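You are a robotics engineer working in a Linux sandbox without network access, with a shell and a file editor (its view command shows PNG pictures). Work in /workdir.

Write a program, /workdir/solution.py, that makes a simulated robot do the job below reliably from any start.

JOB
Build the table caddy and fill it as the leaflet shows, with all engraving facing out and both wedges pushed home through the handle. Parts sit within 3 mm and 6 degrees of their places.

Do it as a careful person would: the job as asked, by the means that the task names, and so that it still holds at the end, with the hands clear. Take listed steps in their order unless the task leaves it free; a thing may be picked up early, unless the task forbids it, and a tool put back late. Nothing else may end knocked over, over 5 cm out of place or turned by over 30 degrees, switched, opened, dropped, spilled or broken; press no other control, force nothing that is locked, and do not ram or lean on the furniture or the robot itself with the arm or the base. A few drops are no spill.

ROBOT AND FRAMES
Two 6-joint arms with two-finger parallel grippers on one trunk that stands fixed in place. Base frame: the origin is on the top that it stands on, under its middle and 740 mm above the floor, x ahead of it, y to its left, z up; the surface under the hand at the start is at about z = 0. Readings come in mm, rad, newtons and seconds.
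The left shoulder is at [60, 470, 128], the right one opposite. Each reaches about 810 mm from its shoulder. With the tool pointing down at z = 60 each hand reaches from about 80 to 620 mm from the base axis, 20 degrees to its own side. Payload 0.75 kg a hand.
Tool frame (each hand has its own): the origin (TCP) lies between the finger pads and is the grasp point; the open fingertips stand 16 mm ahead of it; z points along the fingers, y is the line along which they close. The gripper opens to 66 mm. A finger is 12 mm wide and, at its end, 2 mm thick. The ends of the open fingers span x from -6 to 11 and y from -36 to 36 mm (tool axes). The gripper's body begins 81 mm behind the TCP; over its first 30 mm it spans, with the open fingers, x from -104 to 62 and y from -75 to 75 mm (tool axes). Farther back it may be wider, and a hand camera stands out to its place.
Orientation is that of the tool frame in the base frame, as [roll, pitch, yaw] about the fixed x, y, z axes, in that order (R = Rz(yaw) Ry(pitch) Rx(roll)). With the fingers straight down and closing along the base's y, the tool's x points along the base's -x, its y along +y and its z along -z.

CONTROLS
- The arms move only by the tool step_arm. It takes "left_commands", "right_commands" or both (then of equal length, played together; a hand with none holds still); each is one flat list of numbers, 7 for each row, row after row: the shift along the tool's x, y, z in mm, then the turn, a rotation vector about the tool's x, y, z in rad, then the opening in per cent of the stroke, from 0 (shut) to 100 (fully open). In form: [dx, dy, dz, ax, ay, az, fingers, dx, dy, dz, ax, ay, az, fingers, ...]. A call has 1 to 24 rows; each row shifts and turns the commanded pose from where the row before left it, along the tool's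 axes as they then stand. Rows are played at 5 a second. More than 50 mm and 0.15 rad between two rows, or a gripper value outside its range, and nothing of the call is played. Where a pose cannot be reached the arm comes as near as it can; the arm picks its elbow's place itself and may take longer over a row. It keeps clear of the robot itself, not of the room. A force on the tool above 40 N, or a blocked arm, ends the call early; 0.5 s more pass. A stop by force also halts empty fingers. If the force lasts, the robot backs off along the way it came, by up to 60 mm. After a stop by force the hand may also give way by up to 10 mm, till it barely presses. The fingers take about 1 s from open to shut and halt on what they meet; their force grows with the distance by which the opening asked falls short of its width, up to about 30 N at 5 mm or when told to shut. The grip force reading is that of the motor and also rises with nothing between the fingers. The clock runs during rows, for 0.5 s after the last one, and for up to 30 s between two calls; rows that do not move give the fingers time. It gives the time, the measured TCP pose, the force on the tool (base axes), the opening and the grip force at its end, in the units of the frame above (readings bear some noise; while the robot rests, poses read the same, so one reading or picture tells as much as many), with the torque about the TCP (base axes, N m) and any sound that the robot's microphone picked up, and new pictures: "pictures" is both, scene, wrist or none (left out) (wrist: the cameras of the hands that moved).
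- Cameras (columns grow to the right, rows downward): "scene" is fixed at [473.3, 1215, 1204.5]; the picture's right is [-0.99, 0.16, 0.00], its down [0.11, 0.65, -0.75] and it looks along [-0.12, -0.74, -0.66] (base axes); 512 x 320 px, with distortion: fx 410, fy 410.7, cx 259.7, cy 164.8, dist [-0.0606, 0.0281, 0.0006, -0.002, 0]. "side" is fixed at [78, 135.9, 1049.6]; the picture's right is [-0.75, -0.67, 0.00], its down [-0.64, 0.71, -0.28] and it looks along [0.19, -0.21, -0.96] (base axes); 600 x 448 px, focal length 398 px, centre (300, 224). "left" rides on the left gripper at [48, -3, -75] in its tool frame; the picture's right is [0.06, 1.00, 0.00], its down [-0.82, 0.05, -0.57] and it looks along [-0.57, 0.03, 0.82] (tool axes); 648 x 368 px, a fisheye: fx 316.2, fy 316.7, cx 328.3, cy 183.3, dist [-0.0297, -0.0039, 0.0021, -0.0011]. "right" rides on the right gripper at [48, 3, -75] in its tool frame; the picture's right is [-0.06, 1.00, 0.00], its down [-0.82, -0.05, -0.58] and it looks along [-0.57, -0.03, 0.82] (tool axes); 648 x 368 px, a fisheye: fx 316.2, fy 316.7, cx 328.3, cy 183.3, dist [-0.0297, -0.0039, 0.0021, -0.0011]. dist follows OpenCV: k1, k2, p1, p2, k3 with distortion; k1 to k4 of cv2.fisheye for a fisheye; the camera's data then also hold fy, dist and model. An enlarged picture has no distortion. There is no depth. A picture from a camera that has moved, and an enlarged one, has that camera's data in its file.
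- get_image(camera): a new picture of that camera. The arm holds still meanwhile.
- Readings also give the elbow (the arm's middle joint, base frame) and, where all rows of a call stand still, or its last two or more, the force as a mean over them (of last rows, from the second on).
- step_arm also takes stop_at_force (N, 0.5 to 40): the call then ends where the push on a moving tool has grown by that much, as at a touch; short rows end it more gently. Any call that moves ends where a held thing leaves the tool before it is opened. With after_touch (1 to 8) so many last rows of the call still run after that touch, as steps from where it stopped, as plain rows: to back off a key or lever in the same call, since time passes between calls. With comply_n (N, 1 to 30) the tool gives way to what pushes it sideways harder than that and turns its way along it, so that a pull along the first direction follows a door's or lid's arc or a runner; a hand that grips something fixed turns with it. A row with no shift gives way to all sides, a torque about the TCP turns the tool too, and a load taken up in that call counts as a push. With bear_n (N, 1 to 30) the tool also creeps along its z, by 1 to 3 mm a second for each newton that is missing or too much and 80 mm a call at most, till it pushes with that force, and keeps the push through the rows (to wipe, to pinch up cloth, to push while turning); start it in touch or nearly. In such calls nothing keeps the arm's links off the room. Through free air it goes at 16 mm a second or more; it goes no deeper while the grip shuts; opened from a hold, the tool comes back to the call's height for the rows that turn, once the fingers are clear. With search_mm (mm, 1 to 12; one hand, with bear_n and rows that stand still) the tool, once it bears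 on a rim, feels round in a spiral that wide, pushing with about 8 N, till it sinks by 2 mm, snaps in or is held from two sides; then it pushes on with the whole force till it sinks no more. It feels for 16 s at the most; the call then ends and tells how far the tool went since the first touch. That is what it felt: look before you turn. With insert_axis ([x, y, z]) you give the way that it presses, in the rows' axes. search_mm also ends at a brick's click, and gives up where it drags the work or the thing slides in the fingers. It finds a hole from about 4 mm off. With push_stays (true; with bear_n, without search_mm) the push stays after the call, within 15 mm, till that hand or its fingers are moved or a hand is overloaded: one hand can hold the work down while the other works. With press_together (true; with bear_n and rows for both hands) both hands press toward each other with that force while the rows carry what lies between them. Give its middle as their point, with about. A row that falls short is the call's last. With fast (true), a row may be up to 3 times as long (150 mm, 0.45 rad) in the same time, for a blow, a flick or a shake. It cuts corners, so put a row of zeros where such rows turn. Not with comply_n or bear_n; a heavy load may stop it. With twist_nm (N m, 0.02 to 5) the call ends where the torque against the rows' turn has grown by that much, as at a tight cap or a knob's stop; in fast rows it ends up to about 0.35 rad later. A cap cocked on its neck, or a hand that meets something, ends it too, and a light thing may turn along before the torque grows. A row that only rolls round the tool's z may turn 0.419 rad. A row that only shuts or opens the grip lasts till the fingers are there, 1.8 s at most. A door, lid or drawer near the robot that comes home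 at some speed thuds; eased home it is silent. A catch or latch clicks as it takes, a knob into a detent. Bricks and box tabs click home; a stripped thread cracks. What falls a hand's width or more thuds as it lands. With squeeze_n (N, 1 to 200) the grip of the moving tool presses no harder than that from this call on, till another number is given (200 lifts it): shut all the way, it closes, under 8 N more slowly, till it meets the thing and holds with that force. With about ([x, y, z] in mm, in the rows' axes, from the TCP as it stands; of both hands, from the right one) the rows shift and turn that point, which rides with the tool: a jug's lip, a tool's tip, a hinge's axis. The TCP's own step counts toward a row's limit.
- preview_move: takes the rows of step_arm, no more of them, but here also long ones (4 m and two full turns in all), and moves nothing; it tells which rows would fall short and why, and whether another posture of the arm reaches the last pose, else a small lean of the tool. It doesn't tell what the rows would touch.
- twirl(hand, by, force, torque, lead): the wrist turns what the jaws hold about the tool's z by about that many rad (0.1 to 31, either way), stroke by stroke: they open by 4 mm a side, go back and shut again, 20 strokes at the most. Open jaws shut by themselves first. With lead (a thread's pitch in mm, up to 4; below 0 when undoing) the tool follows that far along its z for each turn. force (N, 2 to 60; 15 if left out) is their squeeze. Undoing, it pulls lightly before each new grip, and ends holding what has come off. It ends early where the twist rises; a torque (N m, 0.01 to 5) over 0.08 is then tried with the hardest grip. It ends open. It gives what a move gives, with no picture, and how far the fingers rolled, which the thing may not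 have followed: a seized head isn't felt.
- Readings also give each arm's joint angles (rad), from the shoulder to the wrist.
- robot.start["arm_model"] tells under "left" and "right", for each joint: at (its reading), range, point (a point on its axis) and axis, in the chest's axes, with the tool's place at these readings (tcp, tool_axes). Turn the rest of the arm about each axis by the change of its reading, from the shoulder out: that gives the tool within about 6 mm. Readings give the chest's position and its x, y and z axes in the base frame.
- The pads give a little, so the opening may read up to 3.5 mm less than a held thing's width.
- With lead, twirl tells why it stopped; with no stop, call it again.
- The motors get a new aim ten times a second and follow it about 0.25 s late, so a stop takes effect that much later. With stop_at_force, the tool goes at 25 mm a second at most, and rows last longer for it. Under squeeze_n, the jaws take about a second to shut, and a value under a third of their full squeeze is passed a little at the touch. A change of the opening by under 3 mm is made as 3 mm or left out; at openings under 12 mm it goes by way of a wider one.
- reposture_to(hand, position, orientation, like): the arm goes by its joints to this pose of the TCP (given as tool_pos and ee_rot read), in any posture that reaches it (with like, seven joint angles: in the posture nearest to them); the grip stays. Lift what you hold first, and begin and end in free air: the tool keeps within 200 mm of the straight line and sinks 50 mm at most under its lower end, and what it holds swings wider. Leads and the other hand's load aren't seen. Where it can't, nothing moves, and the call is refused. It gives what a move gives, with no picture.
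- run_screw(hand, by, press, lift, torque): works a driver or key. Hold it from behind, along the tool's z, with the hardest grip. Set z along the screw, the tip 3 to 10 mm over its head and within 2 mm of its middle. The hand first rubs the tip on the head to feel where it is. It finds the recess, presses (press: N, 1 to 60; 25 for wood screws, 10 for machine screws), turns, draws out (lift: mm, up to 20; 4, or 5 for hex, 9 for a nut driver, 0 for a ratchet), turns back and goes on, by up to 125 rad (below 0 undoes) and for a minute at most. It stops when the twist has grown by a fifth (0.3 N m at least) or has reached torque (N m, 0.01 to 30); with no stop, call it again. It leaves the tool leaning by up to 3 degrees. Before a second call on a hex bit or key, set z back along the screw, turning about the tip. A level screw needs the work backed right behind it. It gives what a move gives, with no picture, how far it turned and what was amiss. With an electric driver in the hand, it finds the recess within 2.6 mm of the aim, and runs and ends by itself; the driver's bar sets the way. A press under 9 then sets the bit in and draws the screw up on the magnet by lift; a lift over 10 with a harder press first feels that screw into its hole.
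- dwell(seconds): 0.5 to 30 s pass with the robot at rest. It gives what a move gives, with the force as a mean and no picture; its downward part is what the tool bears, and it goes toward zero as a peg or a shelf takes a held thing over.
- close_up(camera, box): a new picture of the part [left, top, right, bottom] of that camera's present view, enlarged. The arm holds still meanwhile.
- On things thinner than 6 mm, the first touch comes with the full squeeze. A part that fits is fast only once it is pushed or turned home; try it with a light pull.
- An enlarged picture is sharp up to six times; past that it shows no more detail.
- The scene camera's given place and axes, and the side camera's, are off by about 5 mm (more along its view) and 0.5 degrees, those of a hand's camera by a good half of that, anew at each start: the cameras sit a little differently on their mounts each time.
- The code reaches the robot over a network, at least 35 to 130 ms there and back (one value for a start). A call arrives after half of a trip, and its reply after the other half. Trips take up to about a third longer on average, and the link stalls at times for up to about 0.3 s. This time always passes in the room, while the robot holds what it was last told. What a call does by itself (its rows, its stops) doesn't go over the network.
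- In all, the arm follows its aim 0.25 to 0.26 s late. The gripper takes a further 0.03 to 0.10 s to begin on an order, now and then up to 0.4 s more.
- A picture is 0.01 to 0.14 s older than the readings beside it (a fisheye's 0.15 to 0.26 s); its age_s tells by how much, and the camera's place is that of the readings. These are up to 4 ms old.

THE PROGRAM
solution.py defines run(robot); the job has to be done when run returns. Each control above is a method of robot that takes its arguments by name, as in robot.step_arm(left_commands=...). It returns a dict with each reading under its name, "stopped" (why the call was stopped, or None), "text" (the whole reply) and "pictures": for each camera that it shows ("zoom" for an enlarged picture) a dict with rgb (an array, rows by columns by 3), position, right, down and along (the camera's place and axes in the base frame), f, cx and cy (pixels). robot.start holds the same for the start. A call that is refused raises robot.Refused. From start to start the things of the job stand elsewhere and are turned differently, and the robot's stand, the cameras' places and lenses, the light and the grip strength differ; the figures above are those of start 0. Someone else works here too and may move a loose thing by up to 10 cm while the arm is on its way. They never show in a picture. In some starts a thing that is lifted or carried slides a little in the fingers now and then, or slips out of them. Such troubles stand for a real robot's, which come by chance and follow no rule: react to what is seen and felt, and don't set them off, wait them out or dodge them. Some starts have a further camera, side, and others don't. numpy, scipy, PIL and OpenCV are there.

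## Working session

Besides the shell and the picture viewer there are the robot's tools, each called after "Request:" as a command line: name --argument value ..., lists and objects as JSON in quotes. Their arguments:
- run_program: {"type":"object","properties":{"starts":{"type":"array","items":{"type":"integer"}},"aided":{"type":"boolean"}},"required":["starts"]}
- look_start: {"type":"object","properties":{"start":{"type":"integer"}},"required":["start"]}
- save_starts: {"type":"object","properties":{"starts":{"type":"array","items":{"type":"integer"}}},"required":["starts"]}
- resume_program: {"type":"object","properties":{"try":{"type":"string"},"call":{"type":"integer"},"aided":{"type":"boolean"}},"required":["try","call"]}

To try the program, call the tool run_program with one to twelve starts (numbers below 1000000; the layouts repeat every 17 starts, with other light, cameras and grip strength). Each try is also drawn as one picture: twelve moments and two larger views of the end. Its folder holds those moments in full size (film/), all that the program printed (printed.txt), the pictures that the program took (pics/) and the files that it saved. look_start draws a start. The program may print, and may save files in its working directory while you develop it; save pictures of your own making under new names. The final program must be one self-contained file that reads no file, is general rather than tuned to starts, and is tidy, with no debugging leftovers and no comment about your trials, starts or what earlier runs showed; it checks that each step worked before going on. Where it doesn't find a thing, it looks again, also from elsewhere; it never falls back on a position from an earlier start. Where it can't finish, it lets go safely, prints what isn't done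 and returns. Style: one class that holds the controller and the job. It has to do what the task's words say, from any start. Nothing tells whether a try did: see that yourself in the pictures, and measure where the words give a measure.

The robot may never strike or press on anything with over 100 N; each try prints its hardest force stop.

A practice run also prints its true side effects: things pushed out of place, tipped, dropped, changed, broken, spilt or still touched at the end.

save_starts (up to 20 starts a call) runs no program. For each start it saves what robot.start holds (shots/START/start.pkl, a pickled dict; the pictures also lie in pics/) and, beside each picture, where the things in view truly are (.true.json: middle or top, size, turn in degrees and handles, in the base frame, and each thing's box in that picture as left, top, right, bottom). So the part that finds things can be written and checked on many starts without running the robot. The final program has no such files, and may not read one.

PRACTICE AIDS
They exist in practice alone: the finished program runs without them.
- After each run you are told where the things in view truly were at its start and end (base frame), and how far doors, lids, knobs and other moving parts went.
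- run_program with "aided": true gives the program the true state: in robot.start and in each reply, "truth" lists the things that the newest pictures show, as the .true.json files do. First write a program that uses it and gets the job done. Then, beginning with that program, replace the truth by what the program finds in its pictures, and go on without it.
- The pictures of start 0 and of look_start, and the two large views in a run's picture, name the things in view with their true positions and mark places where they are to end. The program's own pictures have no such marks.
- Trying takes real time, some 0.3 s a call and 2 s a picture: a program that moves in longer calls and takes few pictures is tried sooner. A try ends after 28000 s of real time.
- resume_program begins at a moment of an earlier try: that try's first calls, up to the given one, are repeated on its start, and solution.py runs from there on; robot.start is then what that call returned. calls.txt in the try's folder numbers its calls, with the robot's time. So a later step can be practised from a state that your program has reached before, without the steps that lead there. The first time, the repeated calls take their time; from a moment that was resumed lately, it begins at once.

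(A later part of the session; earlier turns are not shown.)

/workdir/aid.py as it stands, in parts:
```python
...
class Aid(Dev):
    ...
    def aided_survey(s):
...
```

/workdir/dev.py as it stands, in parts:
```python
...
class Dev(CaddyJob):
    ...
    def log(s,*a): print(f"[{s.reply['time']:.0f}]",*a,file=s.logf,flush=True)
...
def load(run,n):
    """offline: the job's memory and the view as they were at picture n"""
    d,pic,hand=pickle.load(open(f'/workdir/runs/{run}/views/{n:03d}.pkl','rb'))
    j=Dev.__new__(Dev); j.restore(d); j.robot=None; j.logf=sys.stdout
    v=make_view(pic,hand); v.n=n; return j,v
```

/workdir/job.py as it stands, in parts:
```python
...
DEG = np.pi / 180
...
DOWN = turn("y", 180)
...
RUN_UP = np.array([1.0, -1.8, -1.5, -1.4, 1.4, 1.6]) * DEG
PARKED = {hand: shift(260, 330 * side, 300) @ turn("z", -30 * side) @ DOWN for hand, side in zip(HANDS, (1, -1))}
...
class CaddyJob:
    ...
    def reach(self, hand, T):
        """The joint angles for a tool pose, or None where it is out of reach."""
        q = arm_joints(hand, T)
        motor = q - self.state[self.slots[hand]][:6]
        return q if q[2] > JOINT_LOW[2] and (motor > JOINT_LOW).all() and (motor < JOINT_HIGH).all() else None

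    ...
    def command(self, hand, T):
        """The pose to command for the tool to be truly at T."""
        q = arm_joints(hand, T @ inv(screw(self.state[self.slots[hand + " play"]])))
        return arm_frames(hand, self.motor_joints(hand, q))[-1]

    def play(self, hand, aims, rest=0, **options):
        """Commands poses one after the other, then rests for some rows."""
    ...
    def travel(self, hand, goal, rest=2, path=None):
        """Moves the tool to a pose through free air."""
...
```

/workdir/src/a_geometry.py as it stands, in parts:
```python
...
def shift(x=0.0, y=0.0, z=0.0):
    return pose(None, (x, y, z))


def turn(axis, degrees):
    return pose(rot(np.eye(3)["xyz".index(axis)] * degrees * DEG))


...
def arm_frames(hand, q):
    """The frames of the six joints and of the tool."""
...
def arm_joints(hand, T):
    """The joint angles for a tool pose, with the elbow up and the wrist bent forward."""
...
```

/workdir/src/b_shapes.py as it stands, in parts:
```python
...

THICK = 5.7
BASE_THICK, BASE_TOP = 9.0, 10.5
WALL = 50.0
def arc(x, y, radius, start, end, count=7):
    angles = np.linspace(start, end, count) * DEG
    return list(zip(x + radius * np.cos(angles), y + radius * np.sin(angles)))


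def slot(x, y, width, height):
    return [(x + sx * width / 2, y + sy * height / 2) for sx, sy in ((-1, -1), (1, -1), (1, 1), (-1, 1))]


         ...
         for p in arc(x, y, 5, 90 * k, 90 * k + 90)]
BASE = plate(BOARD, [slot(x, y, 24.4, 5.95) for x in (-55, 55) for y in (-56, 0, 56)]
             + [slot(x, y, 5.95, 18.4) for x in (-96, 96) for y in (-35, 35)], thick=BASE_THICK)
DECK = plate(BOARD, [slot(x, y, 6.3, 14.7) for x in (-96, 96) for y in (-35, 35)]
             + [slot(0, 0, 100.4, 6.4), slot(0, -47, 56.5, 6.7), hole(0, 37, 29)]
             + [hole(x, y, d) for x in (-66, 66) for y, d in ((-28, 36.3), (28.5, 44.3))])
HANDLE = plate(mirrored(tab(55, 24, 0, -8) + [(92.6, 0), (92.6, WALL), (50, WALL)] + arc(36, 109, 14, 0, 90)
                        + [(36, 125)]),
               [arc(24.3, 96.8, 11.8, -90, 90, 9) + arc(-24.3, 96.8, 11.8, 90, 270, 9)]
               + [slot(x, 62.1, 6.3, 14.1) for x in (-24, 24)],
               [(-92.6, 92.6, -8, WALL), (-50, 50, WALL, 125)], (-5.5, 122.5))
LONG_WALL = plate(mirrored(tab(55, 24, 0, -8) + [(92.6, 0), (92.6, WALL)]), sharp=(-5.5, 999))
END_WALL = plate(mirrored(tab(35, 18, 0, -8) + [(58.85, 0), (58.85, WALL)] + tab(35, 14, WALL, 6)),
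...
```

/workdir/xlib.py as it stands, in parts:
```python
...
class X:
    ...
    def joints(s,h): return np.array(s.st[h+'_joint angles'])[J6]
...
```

```bash
cd /workdir && cat solution.py dev.py aid.py build.py
```

```text
import sys
sys.path.insert(0,'/workdir')
from aid import *
def run(robot):
    j=Aid(robot); j.aided_survey()
    try: body(j)
    except Exception: j.log(traceback.format_exc())
def calib(j):
    for h,sg in (('right',-1),('left',1)):
        j.travel(OTHER[h],PARKED[OTHER[h]])
        for a in ((-70,15,300,0),(-70,25,280,70),(-70,25,280,-70),(-90,48,300,0)):
            P=j.outline('base')
            if j.watch(h,P,a[0]*sg,*a[1:],ignore=['base']): j.look(h,['base'],P,True)
        if h=='right':
            P=j.outline('deck')
            if j.watch(h,P,35,25,280,ignore=['deck']): j.look(h,['deck'],P,True)
    names=list(IN_RACK)
    P=j.outline(*names[:5])
    for a in ((-70,35,330),(-10,45,330)):
        if j.watch('left',P,*a,ignore=names+['racks']): j.look('left',names,P,True)
    j.calib()
    h='left'
    B=j.where('base')
    if abs(gap(B,SITE)[5])>np.pi/2: j.put('base',B@turn('z',180),spread(.5,.5,.3,.1,.1,.2))
    grasps=[(0,shift(u,v*64,BASE_THICK/2-5+TIP)@turn('z',r)@DOWN) for u in(-55,55) for v in(-1,1) for r in(0,180)]
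    g,goal=j.choose_grasp(h,'base',grasps,[SITE],14,30); j.log('grasp',xyz(g))
    j.close_on(h,'base',g,14,9,0.8)
    rel=j.relative(h,'base')
    j.trim[h]*=0
    j.slide(h,SITE@rel,12,2)
    T=j.where(h)@inv(rel)
    j.put('base',shift(*T[:2,3],SITE[2,3])@turn('z',heading(T[:3,0])),spread(4,4,.3,.1,.1,3))
    j.grip(h,14); j.slide(h,shift(z=40)@j.where(h)); j.grip(h,STROKE,1)
    P=j.outline('base')
    if j.watch(h,P,-70,20,280,ignore=['base']): j.look(h,['base'],P,True)
    j.log('base',xyz(j.where('base'))); j.truth('base')
    j.mark('based')
def plate(j,name,overlap,views,levels=(8,)):
    h='left'; place=ON_BASE[name]; B=j.where('base')
    places=[place]+([] if 'long' in name or name=='plaque' else [place@turn('y',180)])
    g,goal=j.choose_grasp(h,name,j.plate_grasps(name,overlap),[B@p for p in places],24,40)
    place=inv(B)@goal; j.log(name,'grasp',xyz(g),'goal',xyz(goal))
    j.travel('right',PARKED['right'])
    j.close_on(h,name,g,24,overlap+4)
    j.log('opening',j.reply[h+'_opening'],j.reply[h+'_gripper_force'],deg(gap(j.where(name)@g,j.where(h))))
    j.attach_plate(h,name); j.trim[h]*=0
    j.slide(h,shift(z=35)@j.where(h),10)
    j.travel(h,j.tool_for(h,name,shift(z=levels[0]+16)@goal))
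    s=SHAPES[name]
    focus=apply(goal,corners(s.low[0],s.high[0],-8,60,-30,30))
    for k,view in enumerate(views):
        j.log('watch',j.watch('right',focus,*view,ignore=[name,'base']))
        j.observe(h,name,focus,k==0); j.rel(name,place)
    for level in levels:
        for attempt in range(4):
            ok=j.enter(h,name,place,level,focus); j.log('ENTER',name,level,attempt,ok); j.rel(name,place)
            if ok: break
        else: raise RuntimeError('not entered')
        if level>10:
            j.slide(h,j.tool_for(h,name,shift(z=16)@j.where('base')@place),5,2); j.loosen('base',spread(2,2,0,0,0,1)); j.observe(h,name,focus,True); j.rel(name,place)
    j.slide(h,j.tool_for(h,name,shift(z=-1 if 'long' not in name else 2)@j.where('base')@place),3,1); j.log('F',j.reply['left_wrist_force']); j.rel(name,place)
    j.grip(h,20); j.trim[h]*=0; j.slide(h,j.where(h)@shift(z=-45),10); j.grip(h,STROKE,1)
    j.put(name,place,spread(.5,2,.5,2,.3,1),'base'); j.loosen('base',spread(2,2,0,0,0,1))
    j.observe(h,name,focus,True); j.rel(name,place)
    j.mark(name.replace(' ','_'))
def body(j):
    calib(j)
    plate(j,'handle',22,[(60,55,330),(115,55,330)])
    plate(j,'first end wall',15,[(95,55,300),(55,55,300)])
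    plate(j,'second end wall',15,[(85,55,300),(120,55,300)])
    plate(j,'second long wall',14,[(60,45,330),(115,45,330)],(50,8))
    plate(j,'first long wall',14,[(60,55,330),(115,55,330)],(50,8))
import sys,os,pickle,time,traceback,copy
sys.path.insert(0,'/workdir')
from job import *
import job
np.set_printoptions(precision=2,suppress=True,linewidth=170)
def deg(g): return np.r_[g[:3],np.degrees(g[3:])]
def xyz(T): return np.r_[T[:3,3],Rotation.from_matrix(T[:3,:3]).as_euler('xyz',degrees=True)]
class Spy:
    def __init__(s,r): s.r=r; s.start=r.start; s.Refused=r.Refused; s.calls=0; s.last=None
    def __getattr__(s,n):
        def call(**k): s.calls+=1; s.last=getattr(s.r,n)(**k); return s.last
        return call
class Dev(CaddyJob):
    def __init__(s,robot,resume=None):
        robot=Spy(robot); s.n=0; s.logf=open('log.txt','w'); os.makedirs('views',exist_ok=True)
        if resume:
            s.restore(resume); s.robot=robot; robot.calls=getattr(s,'calls',0); s.take(robot.start)
        else: super().__init__(robot)
    def accept(s,f): s.state,s.cov=f.state,f.cov
    def log(s,*a): print(f"[{s.reply['time']:.0f}]",*a,file=s.logf,flush=True)
    def memory(s):
        if s.robot is not None: s.calls=s.robot.calls
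        d={k:v for k,v in s.__dict__.items() if k not in('robot','logf','views')}
        d['reply']={k:v for k,v in s.reply.items() if k!='pictures'}
        d['things']={n:Record(**{**t.__dict__,'shape':None if t.shape is SHAPES.get(n) else t.shape}) for n,t in s.things.items()}
        return d
    def restore(s,d):
        if isinstance(d,str): d=pickle.load(open(d,'rb'))
        if isinstance(d,tuple): d=d[0]
        s.anchor={}; s.__dict__.update(copy.deepcopy(d))
        for n,t in s.things.items(): t.shape=t.shape or SHAPES.get(n)
    def mark(s,tag):
        s.calls=s.robot.calls
        pickle.dump(s.memory(),open(f'mark_{tag}.pkl','wb')); s.log('MARK',tag,'call',s.calls)
    def take(s,reply):
        super().take(reply)
        if reply.get('stopped') or 'short' in reply.get('text',''): s.log('STOP',reply['stopped'],reply['text'][:300])
    def snap(s,hand,points=None):
        v=super().snap(hand,points); s.n+=1; v.n=s.n
        pic=list(s.robot.last['pictures'].values())[0]
        pickle.dump((s.memory(),pic,hand),open(f'views/{s.n:03d}.pkl','wb')); return v
    def fit(s,view,names,rough=False):
        t=time.process_time(); f=super().fit(view,names,rough)
        s.log('fit',view.n,view.hand,'rough' if rough else '',{n:(round(float(v),2),f.count[n]) for n,v in f.share.items()},f'{time.process_time()-t:.2f}s')
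        if s.robot is not None: cv2.imwrite(f'views/{view.n:03d}.jpg',s.draw(view,names,f.state))
        return f
    def draw(s,view,names,state=None,scale=1):
        state=s.state if state is None else state
        im=np.ascontiguousarray(view.rgb[...,::-1].clip(0,255).astype(np.uint8))
        if scale!=1: im=cv2.resize(im,None,fx=scale,fy=scale,interpolation=cv2.INTER_CUBIC)
        cam=s.where(view.hand+' camera',state)
        for n,(P,T,N,K) in s.visible_edges(view,names,state).items():
            p=(project(view,apply(inv(cam)@s.where(n,state),P))+0.5)*scale-0.5
            for q,k in zip(p,K): cv2.circle(im,tuple(np.round(q*16).astype(int).tolist()),12,[(0,0,255),(255,0,255),(0,255,0),(255,255,0)][k],-1,cv2.LINE_AA,4)
        cv2.putText(im,f'{view.n} {view.hand} t{s.reply["time"]:.0f}',(3,14),0,0.5,(0,255,255),1)
        return im
    def calib(s):
        for h in HANDS:
            e=s.state[s.slots[h]]; s.log(h,'off',np.degrees(e[:6]),'flex',np.degrees(e[7:11]),'mount',deg(s.state[s.slots[h+' camera']]),'+-',np.sqrt(np.diag(s.cov)[s.slots[h+' camera']])[:3],'play',deg(s.state[s.slots[h+' play']]))
def load(run,n):
    """offline: the job's memory and the view as they were at picture n"""
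    d,pic,hand=pickle.load(open(f'/workdir/runs/{run}/views/{n:03d}.pkl','rb'))
    j=Dev.__new__(Dev); j.restore(d); j.robot=None; j.logf=sys.stdout
    v=make_view(pic,hand); v.n=n; return j,v
from dev import *
class Aid(Dev):
    NAMES={'ketchup bottle':'ketchup','mustard bottle':'mustard','salt shaker':'salt','pepper shaker':'pepper','toothpick dispenser':'toothpicks'}
    def aided_survey(s):
        T={t['name']:t for t in s.robot.start['truth']}
        b=T['caddy base']; d=T['caddy deck']; h=T['caddy handle']['centre']
        R=shift(h[0]-110,h[1],0)
        s.put('racks',R,spread(1,1,.2,.05,.05,.2)); s.put('walls',R,spread(0,0,0,0,0,0))
        for n,P in IN_RACK.items(): s.put(n,P,spread(1.5,.3,.6,1.5,.3,.2),'racks')
        s.put('base',shift(*b['centre'][:2],BASE_TOP-BASE_THICK/2)@turn('z',b['yaw']),spread(1,1,.3,.1,.1,.5))
        s.put('deck',shift(*d['centre'][:2],23)@turn('z',-90),spread(1,1,.5,.1,.1,.5))
        l=T['caddy leaflet']; s.put('leaflet',shift(*l['centre'][:2])@turn('z',l['yaw']+90),spread(0,0,0,0,0,0))
        for k,n in s.NAMES.items():
            if k in T: s.put(n,shift(*T[k]['centre'][:2]),spread(1.5,1.5,.2,.1,.1,0))
            else: s.log('not in truth',n)
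    def truth(s,*names):
        for t in s.robot.last.get('truth',[]):
            if any(n in t['name'] for n in names): s.log('   truth',t['name'],t['centre'],t['yaw'],t['tilt'])
    def run_in(s,hand,goal,back):
        super().run_in(hand,goal,back)
        T=s.where(hand); s.log('   run',hand,'err',T[:3,3]-goal[:3,3],np.degrees(rotvec(T[:3,:3]@goal[:3,:3].T)),'q',np.degrees(arm_joints(hand,T)-arm_joints(hand,goal)),'F',s.reply[hand+'_wrist_force'])
    def miss(s,*a):
        m=super().miss(*a); s.log('      miss',round(m,2)); return m
    def rel(s,name,place=None):
        s.log(name,'vs place',deg(gap(ON_BASE[name] if place is None else place,s.relative(name,'base'))),'in parent',deg(s.state[s.slots[name]]))
import glob,sys
src=''.join(open(f).read() for f in sorted(glob.glob('/workdir/src/*.py'),key=lambda f:(f.split('/')[-1][0],f.split('/')[-1][1]!='_',f)))
open('/workdir/job.py','w').write(src)
if len(sys.argv)>1: open('/workdir/solution.py','w').write(src)
```

```bash
cd /workdir && cat ba.py && ls runs && ls runs/018_start14 runs/018_start0 && cat runs/018_start0/log.txt | head -150
```

```text
# bundle adjustment of plate outlines. groups: lists of (run,n) in which the things stand still
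from dev import *
import job as J, collections
def key(shape,p,n):
    x,y,nx,ny=p[0],p[1],n[0],n[1]
    if shape is not WEDGE and x<0: x,nx=-x,-nx
    if shape is BASE and y<0: y,ny=-y,-ny
    if abs(nx)>.9999: return ('x',round(float(x),2),int(np.sign(nx)))
    if abs(ny)>.9999: return ('y',round(float(y),2),int(np.sign(ny)))
    return ('arc',int(x//25*25),int(y//25*25),int(np.round(np.arctan2(ny,nx)/(np.pi/2)))%4)
NAME={id(v):k for k,v in vars(J).items() if k.isupper()}
def ba(groups,names,show=None):
    idx={}; rowsA=[]; 
    def col(k,n=1):
        if k not in idx: idx[k]=(sum(v[1] for v in idx.values()),n)
        return idx[k][0]
    data=[]
    for gi,g in enumerate(groups):
        ref={}
        for run,n in g:
            j,v=load(run,n); j.log=lambda *a:None
            seen=j.match(v,names,True)
            for m in seen: j.loosen(m,spread(1,1,1,.5,.5,.5))
            f=j.fit(v,list(seen)); j.accept(f); seen=[m for m in f.share if f.share[m]>.7 and f.count[m]>40]
            if not seen: continue
            shown=j.visible_edges(v,seen,j.state); cam=j.where(v.hand+' camera')
            pts,tan,out,kinds,owner,sl=j.relate(v,shown,j.state); px,nr,gr=edge_lines(v,pts,tan,out); o,c=seek_edges(v,px,nr,kinds,3.5)
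            for k,(m,(P,T,N,K)) in enumerate(shown.items()):
                s=owner==k; sh=SHAPES[m]; W=j.where(m); ref.setdefault(m,W); D=inv(cam)@W
                d0=gap(ref[m],W); gl=gr[s]@D[:3,:3]; gc=gr[s]
                Jt=np.c_[gl,np.cross(P,gl)]; Jc=np.c_[gc,np.cross(pts[s],gc)]
                for i in np.flatnonzero(c[s]>.6):
                    e=[(col(('T',gi,m),6)+a,Jt[i,a]) for a in range(6)]+[(col(('C',run,n),6)+a,Jc[i,a]) for a in range(6)]
                    if abs(N[i,2])<.1: e.append((col((NAME[id(sh)],key(sh,P[i],N[i]))),gl[i]@N[i]))
                    e.append((col((NAME[id(sh)],('thick',))),gl[i,2]*np.sign(P[i,2])/2))
                    e.append((col(('bias',int(K[i]))),1.0))
                    data.append((e,o[s][i]+Jt[i]@d0,TRUST[K[i]]))
    n=sum(v[1] for v in idx.values())
    import scipy.sparse as sp
    A=sp.csr_matrix(([v for e,_,_ in data for _,v in e],([i for i,(e,_,_) in enumerate(data) for _ in e],[c for e,_,_ in data for c,_ in e])),shape=(len(data),n))
    b=np.array([d[1] for d in data]); t=np.array([d[2] for d in data]); pr=np.zeros(n)
    for k,(i,m) in idx.items():
        pr[i:i+m]=1/spread(10,10,10,3,3,3)**2 if k[0]=='T' else 1/spread(3,3,3,1,1,1)**2 if k[0]=='C' else 1/0.3**2
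        if k in (('BASE',('x',106.0,1)),('BASE',('y',66.0,1)),('DECK',('x',106.0,1))) or k[1]==('y',50.0,1): pr[i]=1e6
    w=t/0.3**2/4
    for it in range(10):
        H=(A.T@sp.diags(w)@A).toarray()+np.diag(pr); x=np.linalg.solve(H,A.T@(w*b)); r=b-A@x; w=t/0.3**2/4/(1+(r/max(.4,1.5-.3*it))**2)**2
    sd=np.sqrt(np.diag(np.linalg.inv(H))); print('median residual',np.median(abs(r)),len(r))
    cnt=np.asarray((A!=0).sum(0))[0]
    for k in sorted((k for k in idx if k[0] not in 'TC'),key=str):
        i=idx[k][0]
        if (show is None or k[0] in show+['bias']) and cnt[i]>10: print(k,f'{x[i]:+.2f} +-{sd[i]:.2f} n{cnt[i]}', f'-> {k[1][1]+k[1][2]*x[i]:.2f}' if k[0]!='bias' and k[1][0] in 'xy' else '')
if __name__=='__main__':
    G=[[('018_start14',15),('018_start14',16)],[('018_start0',15),('018_start0',16)],[('017_start14',18),('017_start14',20)]]
    G+=[[(r,n) for n in range(1,12)] for r in ('018_start14','018_start0','015_start14')]
    ba(G,['base','deck']+list(IN_RACK))
002_start13
003_start13
005_start13
006_start13
007_start13
008_start0
008_start1
008_start2
008_start3
009_start1
009_start24
009_start28
009_start4
010_start1
010_start4
011_start4
012_start4
013_start14
013_start4
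014_start14
015_start0
015_start14
016_start14
017_start14
018_start0
018_start14
018_start3
runs/018_start0:
calls.txt
film
film.png
log.txt
mark_based.pkl
pics
printed.txt
solution.py
views

runs/018_start14:
calls.txt
film
film.png
log.txt
mark_based.pkl
pics
printed.txt
solution.py
views
[8] fit 1 right rough {'base': (0.96, 513)} 0.25s
[12] fit 2 right rough {'base': (0.9, 587)} 0.22s
[21] fit 3 right rough {'base': (0.93, 538)} 0.17s
[26] fit 4 right rough {'base': (0.94, 546)} 0.16s
[30] fit 5 right rough {'deck': (0.93, 655)} 0.16s
[36] fit 6 left rough {'base': (0.97, 478)} 0.17s
[40] fit 7 left rough {'base': (0.98, 461)} 0.15s
[48] fit 8 left rough {'base': (0.99, 483)} 0.16s
[52] fit 9 left rough {'base': (0.95, 563)} 0.17s
[55] fit 10 left rough {'handle': (0.93, 247), 'first end wall': (0.97, 103), 'second end wall': (0.97, 100), 'first long wall': (0.99, 209), 'second long wall': (0.99, 209), 'first wedge': (0.94, 24), 'second wedge': (0.94, 24), 'plaque': (0.89, 148)} 0.31s
[59] fit 11 left rough {'handle': (0.84, 276), 'first end wall': (1.0, 70), 'second end wall': (0.78, 72), 'first long wall': (0.99, 191), 'second long wall': (0.99, 191)} 0.23s
[59] left off [-0.38 -0.74  0.11 -0.6  -1.56 -1.37] flex [0.15 0.35 4.37 2.52] mount [ 0.61 -0.8   3.54 -0.23 -0.01 -0.06] +- [0.48 0.44 0.58] play [ 0.15 -0.18 -0.3  -0.08 -0.02  0.08]
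[59] right off [ 0.51 -0.44  0.   -0.54 -0.75 -3.89] flex [0.41 0.64 2.95 5.3 ] mount [-0.93  0.32  4.06 -0.01  0.03 -0.05] +- [0.46 0.46 0.75] play [ 0.09  0.05 -0.08  0.01  0.03 -0.  ]
[59] grasp [-55.  -64.   15.5 180.    0.  180. ]
[70] fit 12 left  {'base': (0.98, 402)} 0.04s
[75]    run left err [4.49 0.48 6.8 ] [-0.8  -0.63 -0.19] q [ 0.38 -0.82  0.2   0.17 -0.39  0.53] F [1.1, -0.8, 2.2]
[75]       miss 4.69
[77]    run left err [-0.58 -1.11 -1.79] [0.35 0.42 0.36] q [-0.04  0.74 -1.03 -0.21  0.8  -0.35] F [0.7, 0.0, 1.2]
[77]       miss 1.24
[79]    run left err [ 0.13 -0.75 -1.86] [ 0.24 -0.2  -0.2 ] q [-0.13  0.39 -0.36  0.3   0.08  0.  ] F [0.7, -1.1, 1.2]
[79]       miss 0.71
[98] fit 13 left rough {'base': (0.93, 583)} 0.16s
[98] base [230.32  -1.05   5.95  -0.04   0.04 179.47]
[98]    truth caddy base [229.0, 0.0, 5.0] 180.0 0
[98] MARK based call 42
[98] handle grasp [  0. 119.  -0.  90.   0.   0.] goal [230.31  -1.05  10.45  89.96   0.04 179.47]
[108] fit 14 left  {'handle': (0.0, 8), 'second long wall': (1.0, 136)} 0.06s
[108] fit 14 left  {'second long wall': (1.0, 136)} 0.05s
[112]    run left err [0.46 1.33 4.48] [-1.17 -0.39 -0.23] q [ 0.54 -0.8   0.37 -0.85 -0.49  0.84] F [1.5, 0.0, 1.8]
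[112]       miss 1.49
[114]    run left err [ 1.55 -0.22  2.01] [-0.39 -0.1   0.17] q [ 0.19  0.06 -0.48 -0.29  0.14  0.05] F [-0.4, -0.1, 1.7]
[114]       miss 1.63
[117]    run left err [0.35 0.78 1.4 ] [-0.38 -0.11 -0.17] q [ 0.23 -0.25  0.11 -0.28 -0.15  0.42] F [1.4, 1.4, 1.9]
[117]       miss 0.79
[120] opening 4.8 29.5 [-0.83 -0.63  0.3   0.11  0.26  0.11]
[132] watch True
[132] fit 15 right rough {'handle': (0.95, 256), 'base': (0.93, 471)} 0.21s
[132] handle vs place [-4.75 30.04 -0.19  0.73 -0.02 -0.61] in parent [-0.04  1.56 -0.17  0.11 -0.47  0.11]
[138] watch True
[138] fit 16 right  {'handle': (0.88, 293), 'base': (0.93, 430)} 0.06s
[138] handle vs place [-3.41 29.19 -0.03  0.66  0.09 -0.45] in parent [ 0.3   1.66 -0.2   0.14 -0.31  0.24]
[140]    run left err [3.55 0.32 4.94] [-0.75 -0.69 -0.1 ] q [ 0.24 -0.63  0.11  0.39 -0.43  0.31] F [0.3, -1.8, 1.7]
[140]       miss 4.72
[142]    run left err [0.47 0.21 0.73] [ 0.3   0.2  -0.06] q [ 0.09  0.27 -0.59 -0.09  0.68  0.16] F [1.1, 0.5, 1.2]
[142]       miss 1.12
[144]    run left err [-0.12  0.93 -0.46] [0.02 0.1  0.07] q [ 0.06 -0.17  0.36 -0.09 -0.15 -0.  ] F [1.4, -1.3, 1.6]
[144]       miss 0.93
[146]    run left err [-0.13 -1.17 -0.75] [ 0.07 -0.02 -0.05] q [-0.08  0.31 -0.38  0.04  0.13 -0.03] F [0.1, -1.4, 1.4]
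[146]       miss 1.2
[148]    run left err [ 0.61  1.75 -0.17] [0.02 0.2  0.07] q [ 0.21 -0.26  0.47 -0.19 -0.11  0.15] F [0.8, -0.6, 1.1]
[148]       miss 1.77
[151]    run left err [-0.01 -0.75 -2.45] [-0.1  -0.13  0.08] q [-0.06  0.09  0.31  0.09 -0.54 -0.15] F [2.0, -1.7, 2.0]
[151]       miss 1.64
[151] fit 17 right  {'handle': (0.92, 281), 'base': (0.92, 378)} 0.06s
[151]       miss 1.94
[153]    run left err [-0.01 -1.5   3.26] [-0.03 -0.01 -0.22] q [-0.06  0.26 -1.06 -0.    0.77  0.17] F [0.8, -1.2, 1.5]
[153]       miss 1.19
[155]    run left err [-1.28  0.91  0.01] [0.15 0.11 0.01] q [-0.08 -0.16  0.26 -0.05  0.07 -0.09] F [0.2, 1.6, 0.4]
[155]       miss 1.93
[157]    run left err [-0.78  0.43  0.52] [-0.03 -0.29  0.07] q [-0.17 -0.27  0.35  0.26 -0.21 -0.26] F [0.1, -0.6, 1.9]
[157]       miss 0.65
[160]    run left err [-0.35 -0.76  0.75] [-0.25  0.04 -0.22] q [-0.02 -0.05 -0.06 -0.12 -0.11  0.21] F [1.3, -1.1, 1.7]
[160]       miss 1.47
[162]    run left err [ 0.7   0.03 -1.28] [ 0.05  0.31 -0.06] q [ 0.19  0.2  -0.08 -0.28  0.04  0.26] F [1.4, -1.1, 1.0]
[162]       miss 0.54
[162] fit 18 right  {'handle': (0.92, 282), 'base': (0.9, 398)} 0.09s
[162]       miss 0.61
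[163] fit 19 right  {'handle': (0.92, 277), 'base': (0.93, 377)} 0.06s
[163] ENTER handle 8 0 False
[163] handle vs place [-0.3   7.35 -0.45 -0.04  0.48  0.06] in parent [ 0.68  1.66 -0.22  0.17 -0.13  0.39]
[166]    run left err [ 0.03 -0.45 -0.12] [ 0.06 -0.18  0.25] q [-0.09  0.1  -0.14  0.19  0.04 -0.35] F [0.5, -0.8, 1.4]
[166]       miss 0.8
[168]    run left err [ 1.22  2.33 -3.04] [ 0.13  0.41 -0.05] q [ 0.36 -0.14  0.82 -0.34 -0.41  0.43] F [-0.9, 3.4, 0.3]
[168]       miss 2.15
[170]    run left err [-1.45 -1.21  0.7 ] [-0.1   0.09  0.06] q [-0.15  0.09 -0.28 -0.12  0.13 -0.2 ] F [-0.2, 1.4, 1.0]
[170]       miss 2.17
[172]    run left err [1.29 0.08 0.68] [ 0.06 -0.1   0.05] q [ 0.1   0.1  -0.29  0.11  0.22  0.04] F [1.4, -0.8, 2.2]
[172]       miss 1.5
[174]    run left err [-0.41 -1.01 -0.41] [0.01 0.02 0.05] q [-0.08  0.21 -0.27 -0.02  0.08 -0.13] F [1.3, -0.1, 1.6]
[174]       miss 1.2
[177]    run left err [ 0.3  -0.01 -0.92] [ 0.01 -0.11 -0.12] q [-0.01  0.02  0.15  0.1  -0.2   0.11] F [0.6, 0.2, 1.1]
[177]       miss 0.66
[177] fit 20 right  {'handle': (0.93, 281), 'base': (0.93, 397)} 0.06s
[177]       miss 0.72
[179]    run left err [-0.93  0.07 -0.33] [ 0.04  0.02 -0.05] q [-0.1  -0.05  0.15 -0.   -0.06 -0.05] F [-0.9, 2.3, 0.5]
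[179]       miss 0.95
[181]    run left err [ 1.09  0.16 -0.63] [-0.02 -0.1   0.06] q [ 0.09  0.01  0.1   0.09 -0.17  0.02] F [0.4, -0.7, 1.4]
[181]       miss 1.37
[183]    run left err [ 0.37 -1.12  0.28] [-0.02 -0.1   0.05] q [-0.04  0.23 -0.43  0.09  0.15 -0.09] F [0.6, 0.3, 0.4]
[183]       miss 1.29
[185]    run left err [ 0.09 -1.6   1.29] [-0.13  0.17 -0.14] q [ 0.03  0.29 -0.74 -0.21  0.38  0.18] F [0.0, -0.2, 2.2]
[185]       miss 1.8
[188]    run left err [ 0.42  2.16 -4.39] [0.39 0.05 0.05] q [ 0.1  -0.06  0.94  0.09 -0.5   0.04] F [1.2, -4.1, 1.2]
[188]       miss 2.16
[190]    run left err [ 0.38 -1.37  2.5 ] [-0.36 -0.11 -0.09] q [-0.   -0.01 -0.46 -0.02  0.09  0.09] F [0.8, 0.0, 2.2]
[190]       miss 1.69
[190] fit 21 right  {'handle': (0.92, 283), 'base': (0.92, 401)} 0.07s
[190]       miss 1.81
[192]    run left err [-1.97  0.56  0.22] [0.26 0.07 0.03] q [-0.2  -0.07  0.07  0.03  0.26 -0.24] F [-0.6, 1.7, 1.0]
[192]       miss 2.4
[194]    run left err [-0.05  0.77  1.06] [-0.15 -0.28 -0.14] q [-0.06 -0.38  0.44  0.21 -0.29  0.07] F [-0.4, -0.5, 1.8]
[194]       miss 0.9
[196]    run left err [ 0.79 -0.04  0.56] [0.03 0.06 0.07] q [ 0.1   0.1  -0.28 -0.04  0.23  0.03] F [-0.4, 1.8, 0.4]
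[196]       miss 0.66
[199]    run left err [-0.61 -0.93 -1.62] [-0.02  0.12  0.01] q [-0.05  0.2  -0.03 -0.12 -0.15 -0.06] F [0.5, 0.7, 1.0]
[199]       miss 1.52
[201]    run left err [-0.21 -2.    1.91] [-0.25  0.01  0.05] q [-0.06  0.21 -0.71 -0.1   0.27 -0.11] F [-0.3, 0.7, 0.4]
[201]       miss 2.18
[203]    run left err [ 0.53  0.67 -1.85] [0.27 0.05 0.05] q [0.06 0.14 0.12 0.05 0.01 0.01] F [-0.5, 0.8, 1.1]
[203]       miss 1.06
[203] fit 22 right  {'handle': (0.93, 282), 'base': (0.91, 397)} 0.07s
[203]       miss 1.11
[205]    run left err [0.93 2.04 1.47] [-0.05 -0.18 -0.26] q [ 0.12 -0.49  0.53  0.15 -0.15  0.37] F [0.1, 0.1, 0.9]
[205]       miss 2.76
[207]    run left err [-1.18 -1.38 -2.21] [-0.04  0.07  0.14] q [-0.15  0.24  0.03 -0.08 -0.27 -0.28] F [0.8, 0.1, 1.6]
[207]       miss 2.36
[210]    run left err [ 1.04 -1.17  0.68] [0.14 0.05 0.01] q [ 0.07  0.45 -0.89 -0.    0.58  0.06] F [0.7, 0.2, 2.3]
[210]       miss 1.13
[212]    run left err [-0.05 -0.85  2.  ] [-0.09  0.23  0.23] q [ 0.06  0.15 -0.64 -0.25  0.48 -0.15] F [0.8, -0.7, 1.6]
[212]       miss 1.09
[214]    run left err [ 0.74 -0.56  0.68] [ 0.02 -0.18 -0.12] q [-0.01  0.13 -0.35  0.18  0.17  0.09] F [1.3, 0.0, 1.7]
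[214]       miss 1.16
[216]    run left err [-0.53  1.45 -0.04] [-0.04 -0.07 -0.  ] q [-0.02 -0.41  0.69  0.05 -0.34 -0.03] F [0.6, -0.6, 2.0]
[216]       miss 1.39
[216] fit 23 right  {'handle': (0.91, 283), 'base': (0.93, 402)} 0.06s
[216]       miss 1.33
[218] fit 24 right  {'handle': (0.93, 280), 'base': (0.92, 378)} 0.06s
[218] ENTER handle 8 1 False
[218] handle vs place [ 0.04  7.18  0.68  0.21 -0.02 -0.12] in parent [ 0.92  1.64 -0.25  0.21 -0.01  0.47]
[220]    run left err [ 1.97  0.74 -1.6 ] [-0.07 -0.13  0.2 ] q [ 0.2  -0.06  0.41  0.1  -0.46 -0.01] F [1.3, -0.8, 1.8]
[220]       miss 2.42
[222]    run left err [-2.35  1.4   0.37] [ 0.12  0.2  -0.1 ] q [-0.14 -0.35  0.52 -0.15  0.01 -0.03] F [-0.3, 1.6, 0.3]
[222]       miss 3.36
[224]    run left err [ 2.19 -1.54 -0.26] [-0.28  0.14 -0.05] q [ 0.26  0.34 -0.52 -0.23 -0.04  0.33] F [1.6, -0.8, 1.9]
[224]       miss 2.93
[227]    run left err [-0.44 -0.12 -0.64] [ 0.23 -0.15  0.06] q [-0.14  0.13 -0.1   0.22  0.13 -0.22] F [0.9, -1.1, 2.4]
[227]       miss 0.35
[227] fit 25 right  {'handle': (0.91, 281), 'base': (0.93, 399)} 0.06s
[227]       miss 0.59
[228] fit 26 right  {'handle': (0.87, 280), 'base': (0.92, 377)} 0.07s
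[228] ENTER handle 8 2 False
[228] handle vs place [-0.47  7.67 -0.7   0.09  0.05 -0.19] in parent [ 0.95  1.66 -0.31  0.26 -0.    0.53]
[231]    run left err [-1.84  0.47 -0.95] [ 0.29 -0.16 -0.01] q [-0.28 -0.05  0.27  0.25  0.   -0.29] F [0.3, -0.8, 0.6]
[231]       miss 1.68
[233]    run left err [-0.63  0.2   0.99] [-0.15  0.01  0.15] q [-0.04 -0.23  0.19 -0.06 -0.1  -0.19] F [1.6, -1.7, 1.4]
[233]       miss 0.76
[235]    run left err [-0.15  0.32  1.07] [-0.03 -0.18  0.15] q [-0.07 -0.18  0.09  0.16 -0.01 -0.23] F [-0.2, 0.4, 1.3]
[235]       miss 0.7
[237]    run left err [ 0.77 -0.29 -1.06] [ 0.27  0.18 -0.09] q [ 0.1   0.4  -0.47 -0.07  0.38  0.2 ] F [1.6, -1.8, 1.9]
[237]       miss 0.5
```

```bash
cd /workdir && cat raw.py ortho.py mont.py; python3 -c "
import json
d=json.load(open('shots/0/pics/000_scene.true.json'))
for t in (d if isinstance(d,list) else d.get('things',d)): print(t)
"
```

```text
# raw.py RUN cols scale n... : raw pictures (or with prefix j: drawn) -> v/a.png
import sys,pickle,cv2
from mont import mont
ims=[]
for n in sys.argv[4:]:
    if n[0]=='j': ims.append(cv2.imread(f'runs/{sys.argv[1]}/views/{int(n[1:]):03d}.jpg')); continue
    d,pic,h=pickle.load(open(f'runs/{sys.argv[1]}/views/{int(n):03d}.pkl','rb')); im=pic['rgb'][...,::-1].copy(); cv2.putText(im,n+' '+h,(3,14),0,0.5,(0,255,255),1); ims.append(im)
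mont(ims,int(sys.argv[2]),'v/a.png',float(sys.argv[3]))
from dev import *
from mont import mont
def ortho(j,v,T,x0,x1,y0,y1,s=4,grid=10,gain=1.3):
    """plane z=0 of T, x right, y up"""
    X,Y=np.meshgrid(np.arange(x0,x1,1/s),np.arange(y1,y0,-1/s))
    P=apply(inv(j.where(v.hand+' camera'))@T,np.stack([X,Y,0*X],-1)); p=project(v,P).astype(np.float32)
    im=(cv2.remap(v.rgb,p[...,0],p[...,1],cv2.INTER_CUBIC)*gain).clip(0,255).astype(np.uint8)[...,::-1].copy(); ov=im.copy()
    for x in range(int(np.ceil(x0/grid))*grid,int(x1),grid):
        cv2.line(ov,(int((x-x0)*s),0),(int((x-x0)*s),9999),(255,255,0),1)
        if x%(2*grid)==0: cv2.putText(im,str(x),(int((x-x0)*s)+1,10),0,0.35,(0,255,255),1)
    for y in range(int(np.ceil(y0/grid))*grid,int(y1),grid):
        cv2.line(ov,(0,int((y1-y)*s)),(9999,int((y1-y)*s)),(255,255,0),1)
        if y%(2*grid)==0: cv2.putText(im,str(y),(0,int((y1-y)*s)-1),0,0.35,(0,255,255),1)
    return cv2.addWeighted(im,0.8,ov,0.2,0)
import sys,cv2,numpy as np
def mont(files,cols,out,scale=1.0,labels=True):
    ims=[cv2.imread(f) if isinstance(f,str) else f for f in files]
    ims=[cv2.resize(i,None,fx=scale,fy=scale,interpolation=cv2.INTER_CUBIC if scale>1 else cv2.INTER_AREA) for i in ims]
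    h=max(i.shape[0] for i in ims); w=max(i.shape[1] for i in ims)
    rows=(len(ims)+cols-1)//cols
    M=np.zeros((rows*h,cols*w,3),np.uint8)
    for k,i in enumerate(ims):
        r,c=divmod(k,cols); M[r*h:r*h+i.shape[0],c*w:c*w+i.shape[1]]=i
        if labels and isinstance(files[k],str): cv2.putText(M,files[k][-28:],(c*w+3,r*h+12),0,0.4,(0,255,255),1)
    cv2.imwrite(out,M)
if __name__=='__main__':
    mont(sys.argv[4:],int(sys.argv[2]),sys.argv[1],float(sys.argv[3]))
{'name': 'caddy base', 'centre': [244.0, -34.0, 5.0], 'size': [212.0, 132.0, 10.0], 'yaw': 148.0, 'tilt': 0, 'foot_top_z': [0.0, 11.0], 'box': [238, 165, 296, 199]}
{'name': 'caddy end wall', 'centre': [240.0, 245.0, 40.0], 'size': [118.0, 64.0, 6.0], 'yaw': -90.0, 'tilt': 90, 'foot_top_z': [8.0, 72.0], 'box': [278, 209, 286, 243]}
{'name': 'engraved caddy wall', 'centre': [350.0, 245.0, 37.0], 'size': [185.0, 58.0, 6.0], 'yaw': -90.0, 'tilt': 90, 'foot_top_z': [8.0, 66.0], 'box': [248, 207, 257, 254]}
{'name': 'caddy end wall', 'centre': [295.0, 245.0, 40.0], 'size': [118.0, 64.0, 6.0], 'yaw': -90.0, 'tilt': 90, 'foot_top_z': [8.0, 72.0], 'box': [264, 212, 271, 245]}
{'name': 'engraved caddy wall', 'centre': [405.0, 245.0, 37.0], 'size': [185.0, 58.0, 6.0], 'yaw': -90.0, 'tilt': 90, 'foot_top_z': [8.0, 66.0], 'box': [233, 208, 242, 257]}
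{'name': 'caddy handle', 'centre': [460.0, 245.0, 75.0], 'size': [185.0, 133.0, 6.0], 'yaw': -90.0, 'tilt': 90, 'foot_top_z': [8.0, 141.0], 'box': [219, 207, 227, 258]}
{'name': 'ketchup bottle', 'centre': [156.0, -211.0, 73.0], 'size': [42.0, 42.0, 146.0], 'yaw': -103.0, 'tilt': 0, 'foot_top_z': [0.0, 146.0], 'box': [275, 128, 285, 156]}
{'name': 'mustard bottle', 'centre': [430.0, -214.0, 73.0], 'size': [42.0, 42.0, 146.0], 'yaw': -83.0, 'tilt': 0, 'foot_top_z': [0.0, 146.0], 'box': [214, 134, 225, 162]}
{'name': 'salt shaker', 'centre': [242.0, -450.0, 44.0], 'size': [34.0, 34.0, 88.0], 'yaw': 36.0, 'tilt': 0, 'foot_top_z': [0.0, 88.0], 'box': [250, 109, 257, 118]}
{'name': 'pepper shaker', 'centre': [558.0, -278.0, 44.0], 'size': [34.0, 34.0, 88.0], 'yaw': 161.0, 'tilt': 0, 'foot_top_z': [0.0, 88.0], 'box': [186, 138, 195, 155]}
{'name': 'toothpick dispenser', 'centre': [518.0, -362.0, 44.0], 'size': [27.0, 27.0, 87.0], 'yaw': -139.0, 'tilt': 0, 'foot_top_z': [0.0, 87.0], 'box': [194, 126, 202, 144]}
{'name': 'caddy deck', 'centre': [315.0, -290.0, 23.0], 'size': [212.0, 132.0, 6.0], 'yaw': -90.0, 'tilt': 0, 'foot_top_z': [20.0, 26.0], 'box': [227, 130, 261, 160]}
{'name': 'caddy wedge', 'centre': [445.0, -102.0, 24.0], 'size': [36.0, 32.0, 6.0], 'yaw': -90.0, 'tilt': 90, 'foot_top_z': [8.0, 40.0]}
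{'name': 'menu plaque', 'centre': [445.0, 50.0, 64.0], 'size': [55.0, 112.0, 6.0], 'yaw': -90.0, 'tilt': 90, 'foot_top_z': [8.0, 120.0], 'box': [219, 177, 223, 206]}
{'name': 'caddy leaflet', 'centre': [600.0, 28.0, 133.0], 'size': [420.0, 193.0, 265.0], 'yaw': -91.0, 'tilt': 0, 'foot_top_z': [0.0, 265.0], 'box': [156, 121, 210, 247]}
```

```bash
cd /workdir && cp solution.py dev_plates.py && python3 - <<'E'
import re
s=open('src/b_shapes.py').read()
s=s.replace("THICK = 5.7\nBASE_THICK, BASE_TOP = 9.0, 10.5","THICK = 5.6\nBASE_THICK, BASE_TOP = 10.2, 10.5")
s=s.replace("slot(x, y, 24.4, 5.95)","slot(x, y, 24.5, 5.85)").replace("slot(x, y, 5.95, 18.4)","slot(x, y, 5.85, 18.5)")
s=s.replace("slot(x, y, 6.3, 14.7)","slot(x, y, 6.1, 14.6)").replace("slot(0, 0, 100.4, 6.4)","slot(0, 0, 100.7, 6.25)")
s=s.replace("[(92.6, 0), (92.6, WALL), (50, WALL)] + arc(36, 109, 14, 0, 90)","[(92.45, 0), (92.45, WALL), (49.9, WALL)] + arc(35.9, 109, 14, 0, 90)").replace("+ [(36, 125)]","+ [(35.9, 125)]")
s=s.replace("arc(24.3, 96.8, 11.8, -90, 90, 9) + arc(-24.3, 96.8, 11.8, 90, 270, 9)","arc(24.5, 95.8, 11.5, -90, 90, 9) + arc(-24.5, 95.8, 11.5, 90, 270, 9)")
s=s.replace("slot(x, 62.1, 6.3, 14.1)","slot(x, 61.6, 6.1, 13.6)").replace("[(-92.6, 92.6, -8, WALL)","[(-92.45, 92.45, -8, WALL)")
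s=s.replace("[(92.6, 0), (92.6, WALL)]","[(92.45, 0), (92.45, WALL)]").replace("58.85","58.9")
open('src/b_shapes.py','w').write(s)
a=open('aid.py').read()
a=a.replace("        l=T['caddy leaflet']; s.put","        l=T.get('caddy leaflet',{'centre':[600,28],'yaw':-90}); s.put")
open('aid.py','w').write(a)
E
python3 build.py && time python3 ba.py 2>&1 | tail -90
cat > solution.py <<'E'
import sys
sys.path.insert(0,'/workdir')
from aid import *
def run(robot):
    j=Aid(robot); j.aided_survey(); h='left'
    j.travel('right',PARKED['right'])
    G=shift(230,0,230)@turn('z',180)@DOWN
    if j.reach(h,G) is None: G=G@turn('z',180)
    j.travel(h,G); q0=arm_joints(h,j.command(h,G)); rng=np.random.default_rng(1)
    prof={'A':(1,(0.6,1,1,0.66,0.33,0),2),'B':(1,(1,1,1,0),3),'C':(2,(1,1,1,0),3),'D':(2,(0.6,1,1,.5,0),3),'E':(3,(.5,1,1,.66,.33,0),3),
          'F':(1.5,(1,1,-.8,-.8,.6,.6,-.45,-.45,.3,.3,-.15,-.15,0),2),'G':(1.5,(1,1,1,.6,.36,.2,.1,.05,0),2),'H':(1.5,(1,1,1,-.4,0),3),'I':(1.5,(1,1,1,0,.4),3)}
    for k,(amp,sh,rest) in prof.items():
        E=[]
        for n in range(13):
            q=q0+rng.normal(size=6)*0.25*DEG
            j.play(h,[arm_frames(h,q+RUN_UP*amp*s)[-1] for s in sh],rest)
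            T=arm_frames(h,q)[-1]
            E.append(np.r_[np.degrees(j.joints[h]-q),j.read[h][:3,3]-T[:3,3]])
        E=np.array(E[1:]); j.log(k,'mean',E.mean(0)[:6],'sd',E.std(0))
E
```

```text
('BASE', ('arc', 100, 50, 1)) -0.02 +-0.02 n288 
('BASE', ('thick',)) +0.28 +-0.07 n14734 
('BASE', ('x', 106.0, 1)) -0.00 +-0.00 n2544 -> 106.00
('BASE', ('x', 42.75, 1)) -0.02 +-0.02 n363 -> 42.73
('BASE', ('x', 67.25, -1)) -0.00 +-0.02 n378 -> 67.25
('BASE', ('x', 93.08, 1)) +0.01 +-0.01 n794 -> 93.09
('BASE', ('x', 98.92, -1)) +0.03 +-0.02 n804 -> 98.89
('BASE', ('y', 2.92, -1)) +0.01 +-0.01 n1236 -> 2.91
('BASE', ('y', 25.75, 1)) -0.01 +-0.02 n230 -> 25.74
('BASE', ('y', 44.25, -1)) +0.00 +-0.03 n211 -> 44.25
('BASE', ('y', 53.08, 1)) -0.00 +-0.01 n1112 -> 53.08
('BASE', ('y', 58.92, -1)) +0.03 +-0.01 n1216 -> 58.89
('BASE', ('y', 66.0, 1)) +0.00 +-0.00 n5289 -> 66.00
('DECK', ('arc', 0, 25, 2)) +0.04 +-0.08 n85 
('DECK', ('arc', 0, 25, 3)) +0.04 +-0.12 n19 
('DECK', ('arc', 0, 50, 3)) +0.07 +-0.10 n24 
('DECK', ('arc', 100, -75, 0)) -0.01 +-0.09 n83 
('DECK', ('arc', 100, -75, 3)) -0.05 +-0.08 n79 
('DECK', ('arc', 100, 50, 0)) -0.10 +-0.08 n75 
('DECK', ('arc', 100, 50, 1)) -0.17 +-0.09 n63 
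('DECK', ('arc', 25, -25, 0)) -0.03 +-0.07 n60 
('DECK', ('arc', 25, -50, 0)) -0.01 +-0.06 n104 
('DECK', ('arc', 25, 0, 0)) -0.01 +-0.08 n70 
('DECK', ('arc', 25, 25, 0)) -0.03 +-0.06 n136 
('DECK', ('arc', 50, -25, 0)) -0.05 +-0.09 n51 
('DECK', ('arc', 50, -25, 3)) -0.07 +-0.06 n164 
('DECK', ('arc', 50, -50, 0)) -0.01 +-0.09 n33 
('DECK', ('arc', 50, -50, 1)) +0.02 +-0.06 n132 
('DECK', ('arc', 50, 0, 0)) -0.05 +-0.13 n19 
('DECK', ('arc', 50, 0, 1)) -0.03 +-0.07 n89 
('DECK', ('arc', 50, 25, 0)) -0.01 +-0.12 n26 
('DECK', ('arc', 50, 25, 3)) -0.00 +-0.08 n101 
('DECK', ('arc', 50, 50, 3)) +0.02 +-0.10 n36 
('DECK', ('arc', 75, -25, 2)) -0.10 +-0.06 n101 
('DECK', ('arc', 75, -25, 3)) -0.08 +-0.11 n24 
('DECK', ('arc', 75, -50, 1)) -0.03 +-0.09 n35 
('DECK', ('arc', 75, -50, 2)) -0.06 +-0.05 n135 
('DECK', ('arc', 75, 0, 1)) -0.03 +-0.09 n53 
('DECK', ('arc', 75, 0, 2)) -0.06 +-0.07 n79 
('DECK', ('arc', 75, 25, 2)) -0.04 +-0.06 n138 
('DECK', ('arc', 75, 25, 3)) -0.02 +-0.09 n51 
('DECK', ('thick',)) +0.08 +-0.07 n6247 
('DECK', ('x', 106.0, 1)) -0.00 +-0.00 n1349 -> 106.00
('DECK', ('x', 28.25, -1)) +0.02 +-0.11 n23 -> 28.23
('DECK', ('x', 50.35, -1)) -0.02 +-0.09 n36 -> 50.37
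('DECK', ('x', 92.95, 1)) +0.04 +-0.04 n186 -> 92.99
('DECK', ('x', 99.05, -1)) +0.02 +-0.05 n227 -> 99.03
('DECK', ('y', -27.7, -1)) -0.04 +-0.08 n43 -> -27.66
('DECK', ('y', -3.12, 1)) +0.06 +-0.08 n87 -> -3.06
('DECK', ('y', -42.3, 1)) +0.09 +-0.09 n36 -> -42.21
('DECK', ('y', -43.65, -1)) +0.08 +-0.06 n168 -> -43.73
('DECK', ('y', -66.0, -1)) -0.05 +-0.05 n845 -> -65.95
('DECK', ('y', 27.7, 1)) +0.05 +-0.10 n34 -> 27.75
('DECK', ('y', 3.12, -1)) -0.01 +-0.06 n389 -> 3.13
('DECK', ('y', 42.3, -1)) +0.04 +-0.09 n49 -> 42.26
('DECK', ('y', 66.0, 1)) -0.13 +-0.06 n692 -> 65.87
('END_WALL', ('thick',)) -0.03 +-0.04 n1665 
('END_WALL', ('x', 28.0, -1)) +0.03 +-0.22 n27 -> 27.97
('END_WALL', ('x', 42.0, 1)) -0.03 +-0.21 n27 -> 41.97
('END_WALL', ('x', 58.9, 1)) +0.04 +-0.14 n419 -> 58.94
('END_WALL', ('y', 50.0, 1)) +0.00 +-0.00 n849 -> 50.00
('HANDLE', ('arc', 25, 100, 0)) +0.20 +-0.05 n56 
('HANDLE', ('arc', 25, 100, 1)) +0.02 +-0.07 n61 
('HANDLE', ('arc', 25, 100, 2)) -0.12 +-0.08 n15 
('HANDLE', ('arc', 25, 100, 3)) -0.10 +-0.08 n22 
('HANDLE', ('arc', 25, 75, 1)) -0.28 +-0.05 n85 
('HANDLE', ('arc', 25, 75, 2)) -0.11 +-0.05 n95 
('HANDLE', ('thick',)) -0.04 +-0.05 n3119 
('HANDLE', ('x', 20.95, 1)) -0.06 +-0.04 n133 -> 20.89
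('HANDLE', ('x', 27.05, -1)) +0.10 +-0.04 n134 -> 26.95
('HANDLE', ('x', 49.9, 1)) -0.05 +-0.02 n572 -> 49.85
('HANDLE', ('x', 92.45, 1)) -0.04 +-0.03 n488 -> 92.41
('HANDLE', ('y', 0.0, -1)) -0.37 +-0.11 n25 -> 0.37
('HANDLE', ('y', 107.3, -1)) +0.12 +-0.06 n78 -> 107.18
('HANDLE', ('y', 50.0, 1)) +0.00 +-0.00 n799 -> 50.00
('HANDLE', ('y', 54.8, 1)) -0.03 +-0.06 n56 -> 54.77
('HANDLE', ('y', 68.4, -1)) +0.08 +-0.07 n40 -> 68.32
('HANDLE', ('y', 84.3, 1)) -0.07 +-0.03 n460 -> 84.23
('LONG_WALL', ('thick',)) +0.06 +-0.04 n3312 
('LONG_WALL', ('x', 92.45, 1)) +0.00 +-0.05 n844 -> 92.45
('LONG_WALL', ('y', 0.0, -1)) -0.33 +-0.15 n23 -> 0.33
('LONG_WALL', ('y', 50.0, 1)) -0.00 +-0.00 n2445 -> 50.00
('PLAQUE', ('arc', 0, 100, 1)) -0.06 +-0.24 n18 
('PLAQUE', ('arc', 25, 100, 0)) -0.04 +-0.25 n18 
('PLAQUE', ('thick',)) +0.07 +-0.10 n488 
('PLAQUE', ('x', 27.5, 1)) +0.01 +-0.23 n339 -> 27.51
('PLAQUE', ('y', 112.0, 1)) +0.10 +-0.24 n107 -> 112.10
('bias', 0) +0.04 +-0.02 n8196 
('bias', 1) +0.03 +-0.02 n14278 
('bias', 2) -0.07 +-0.06 n7091 
real	0m23.544s
user	0m27.054s
sys	0m0.514s
```

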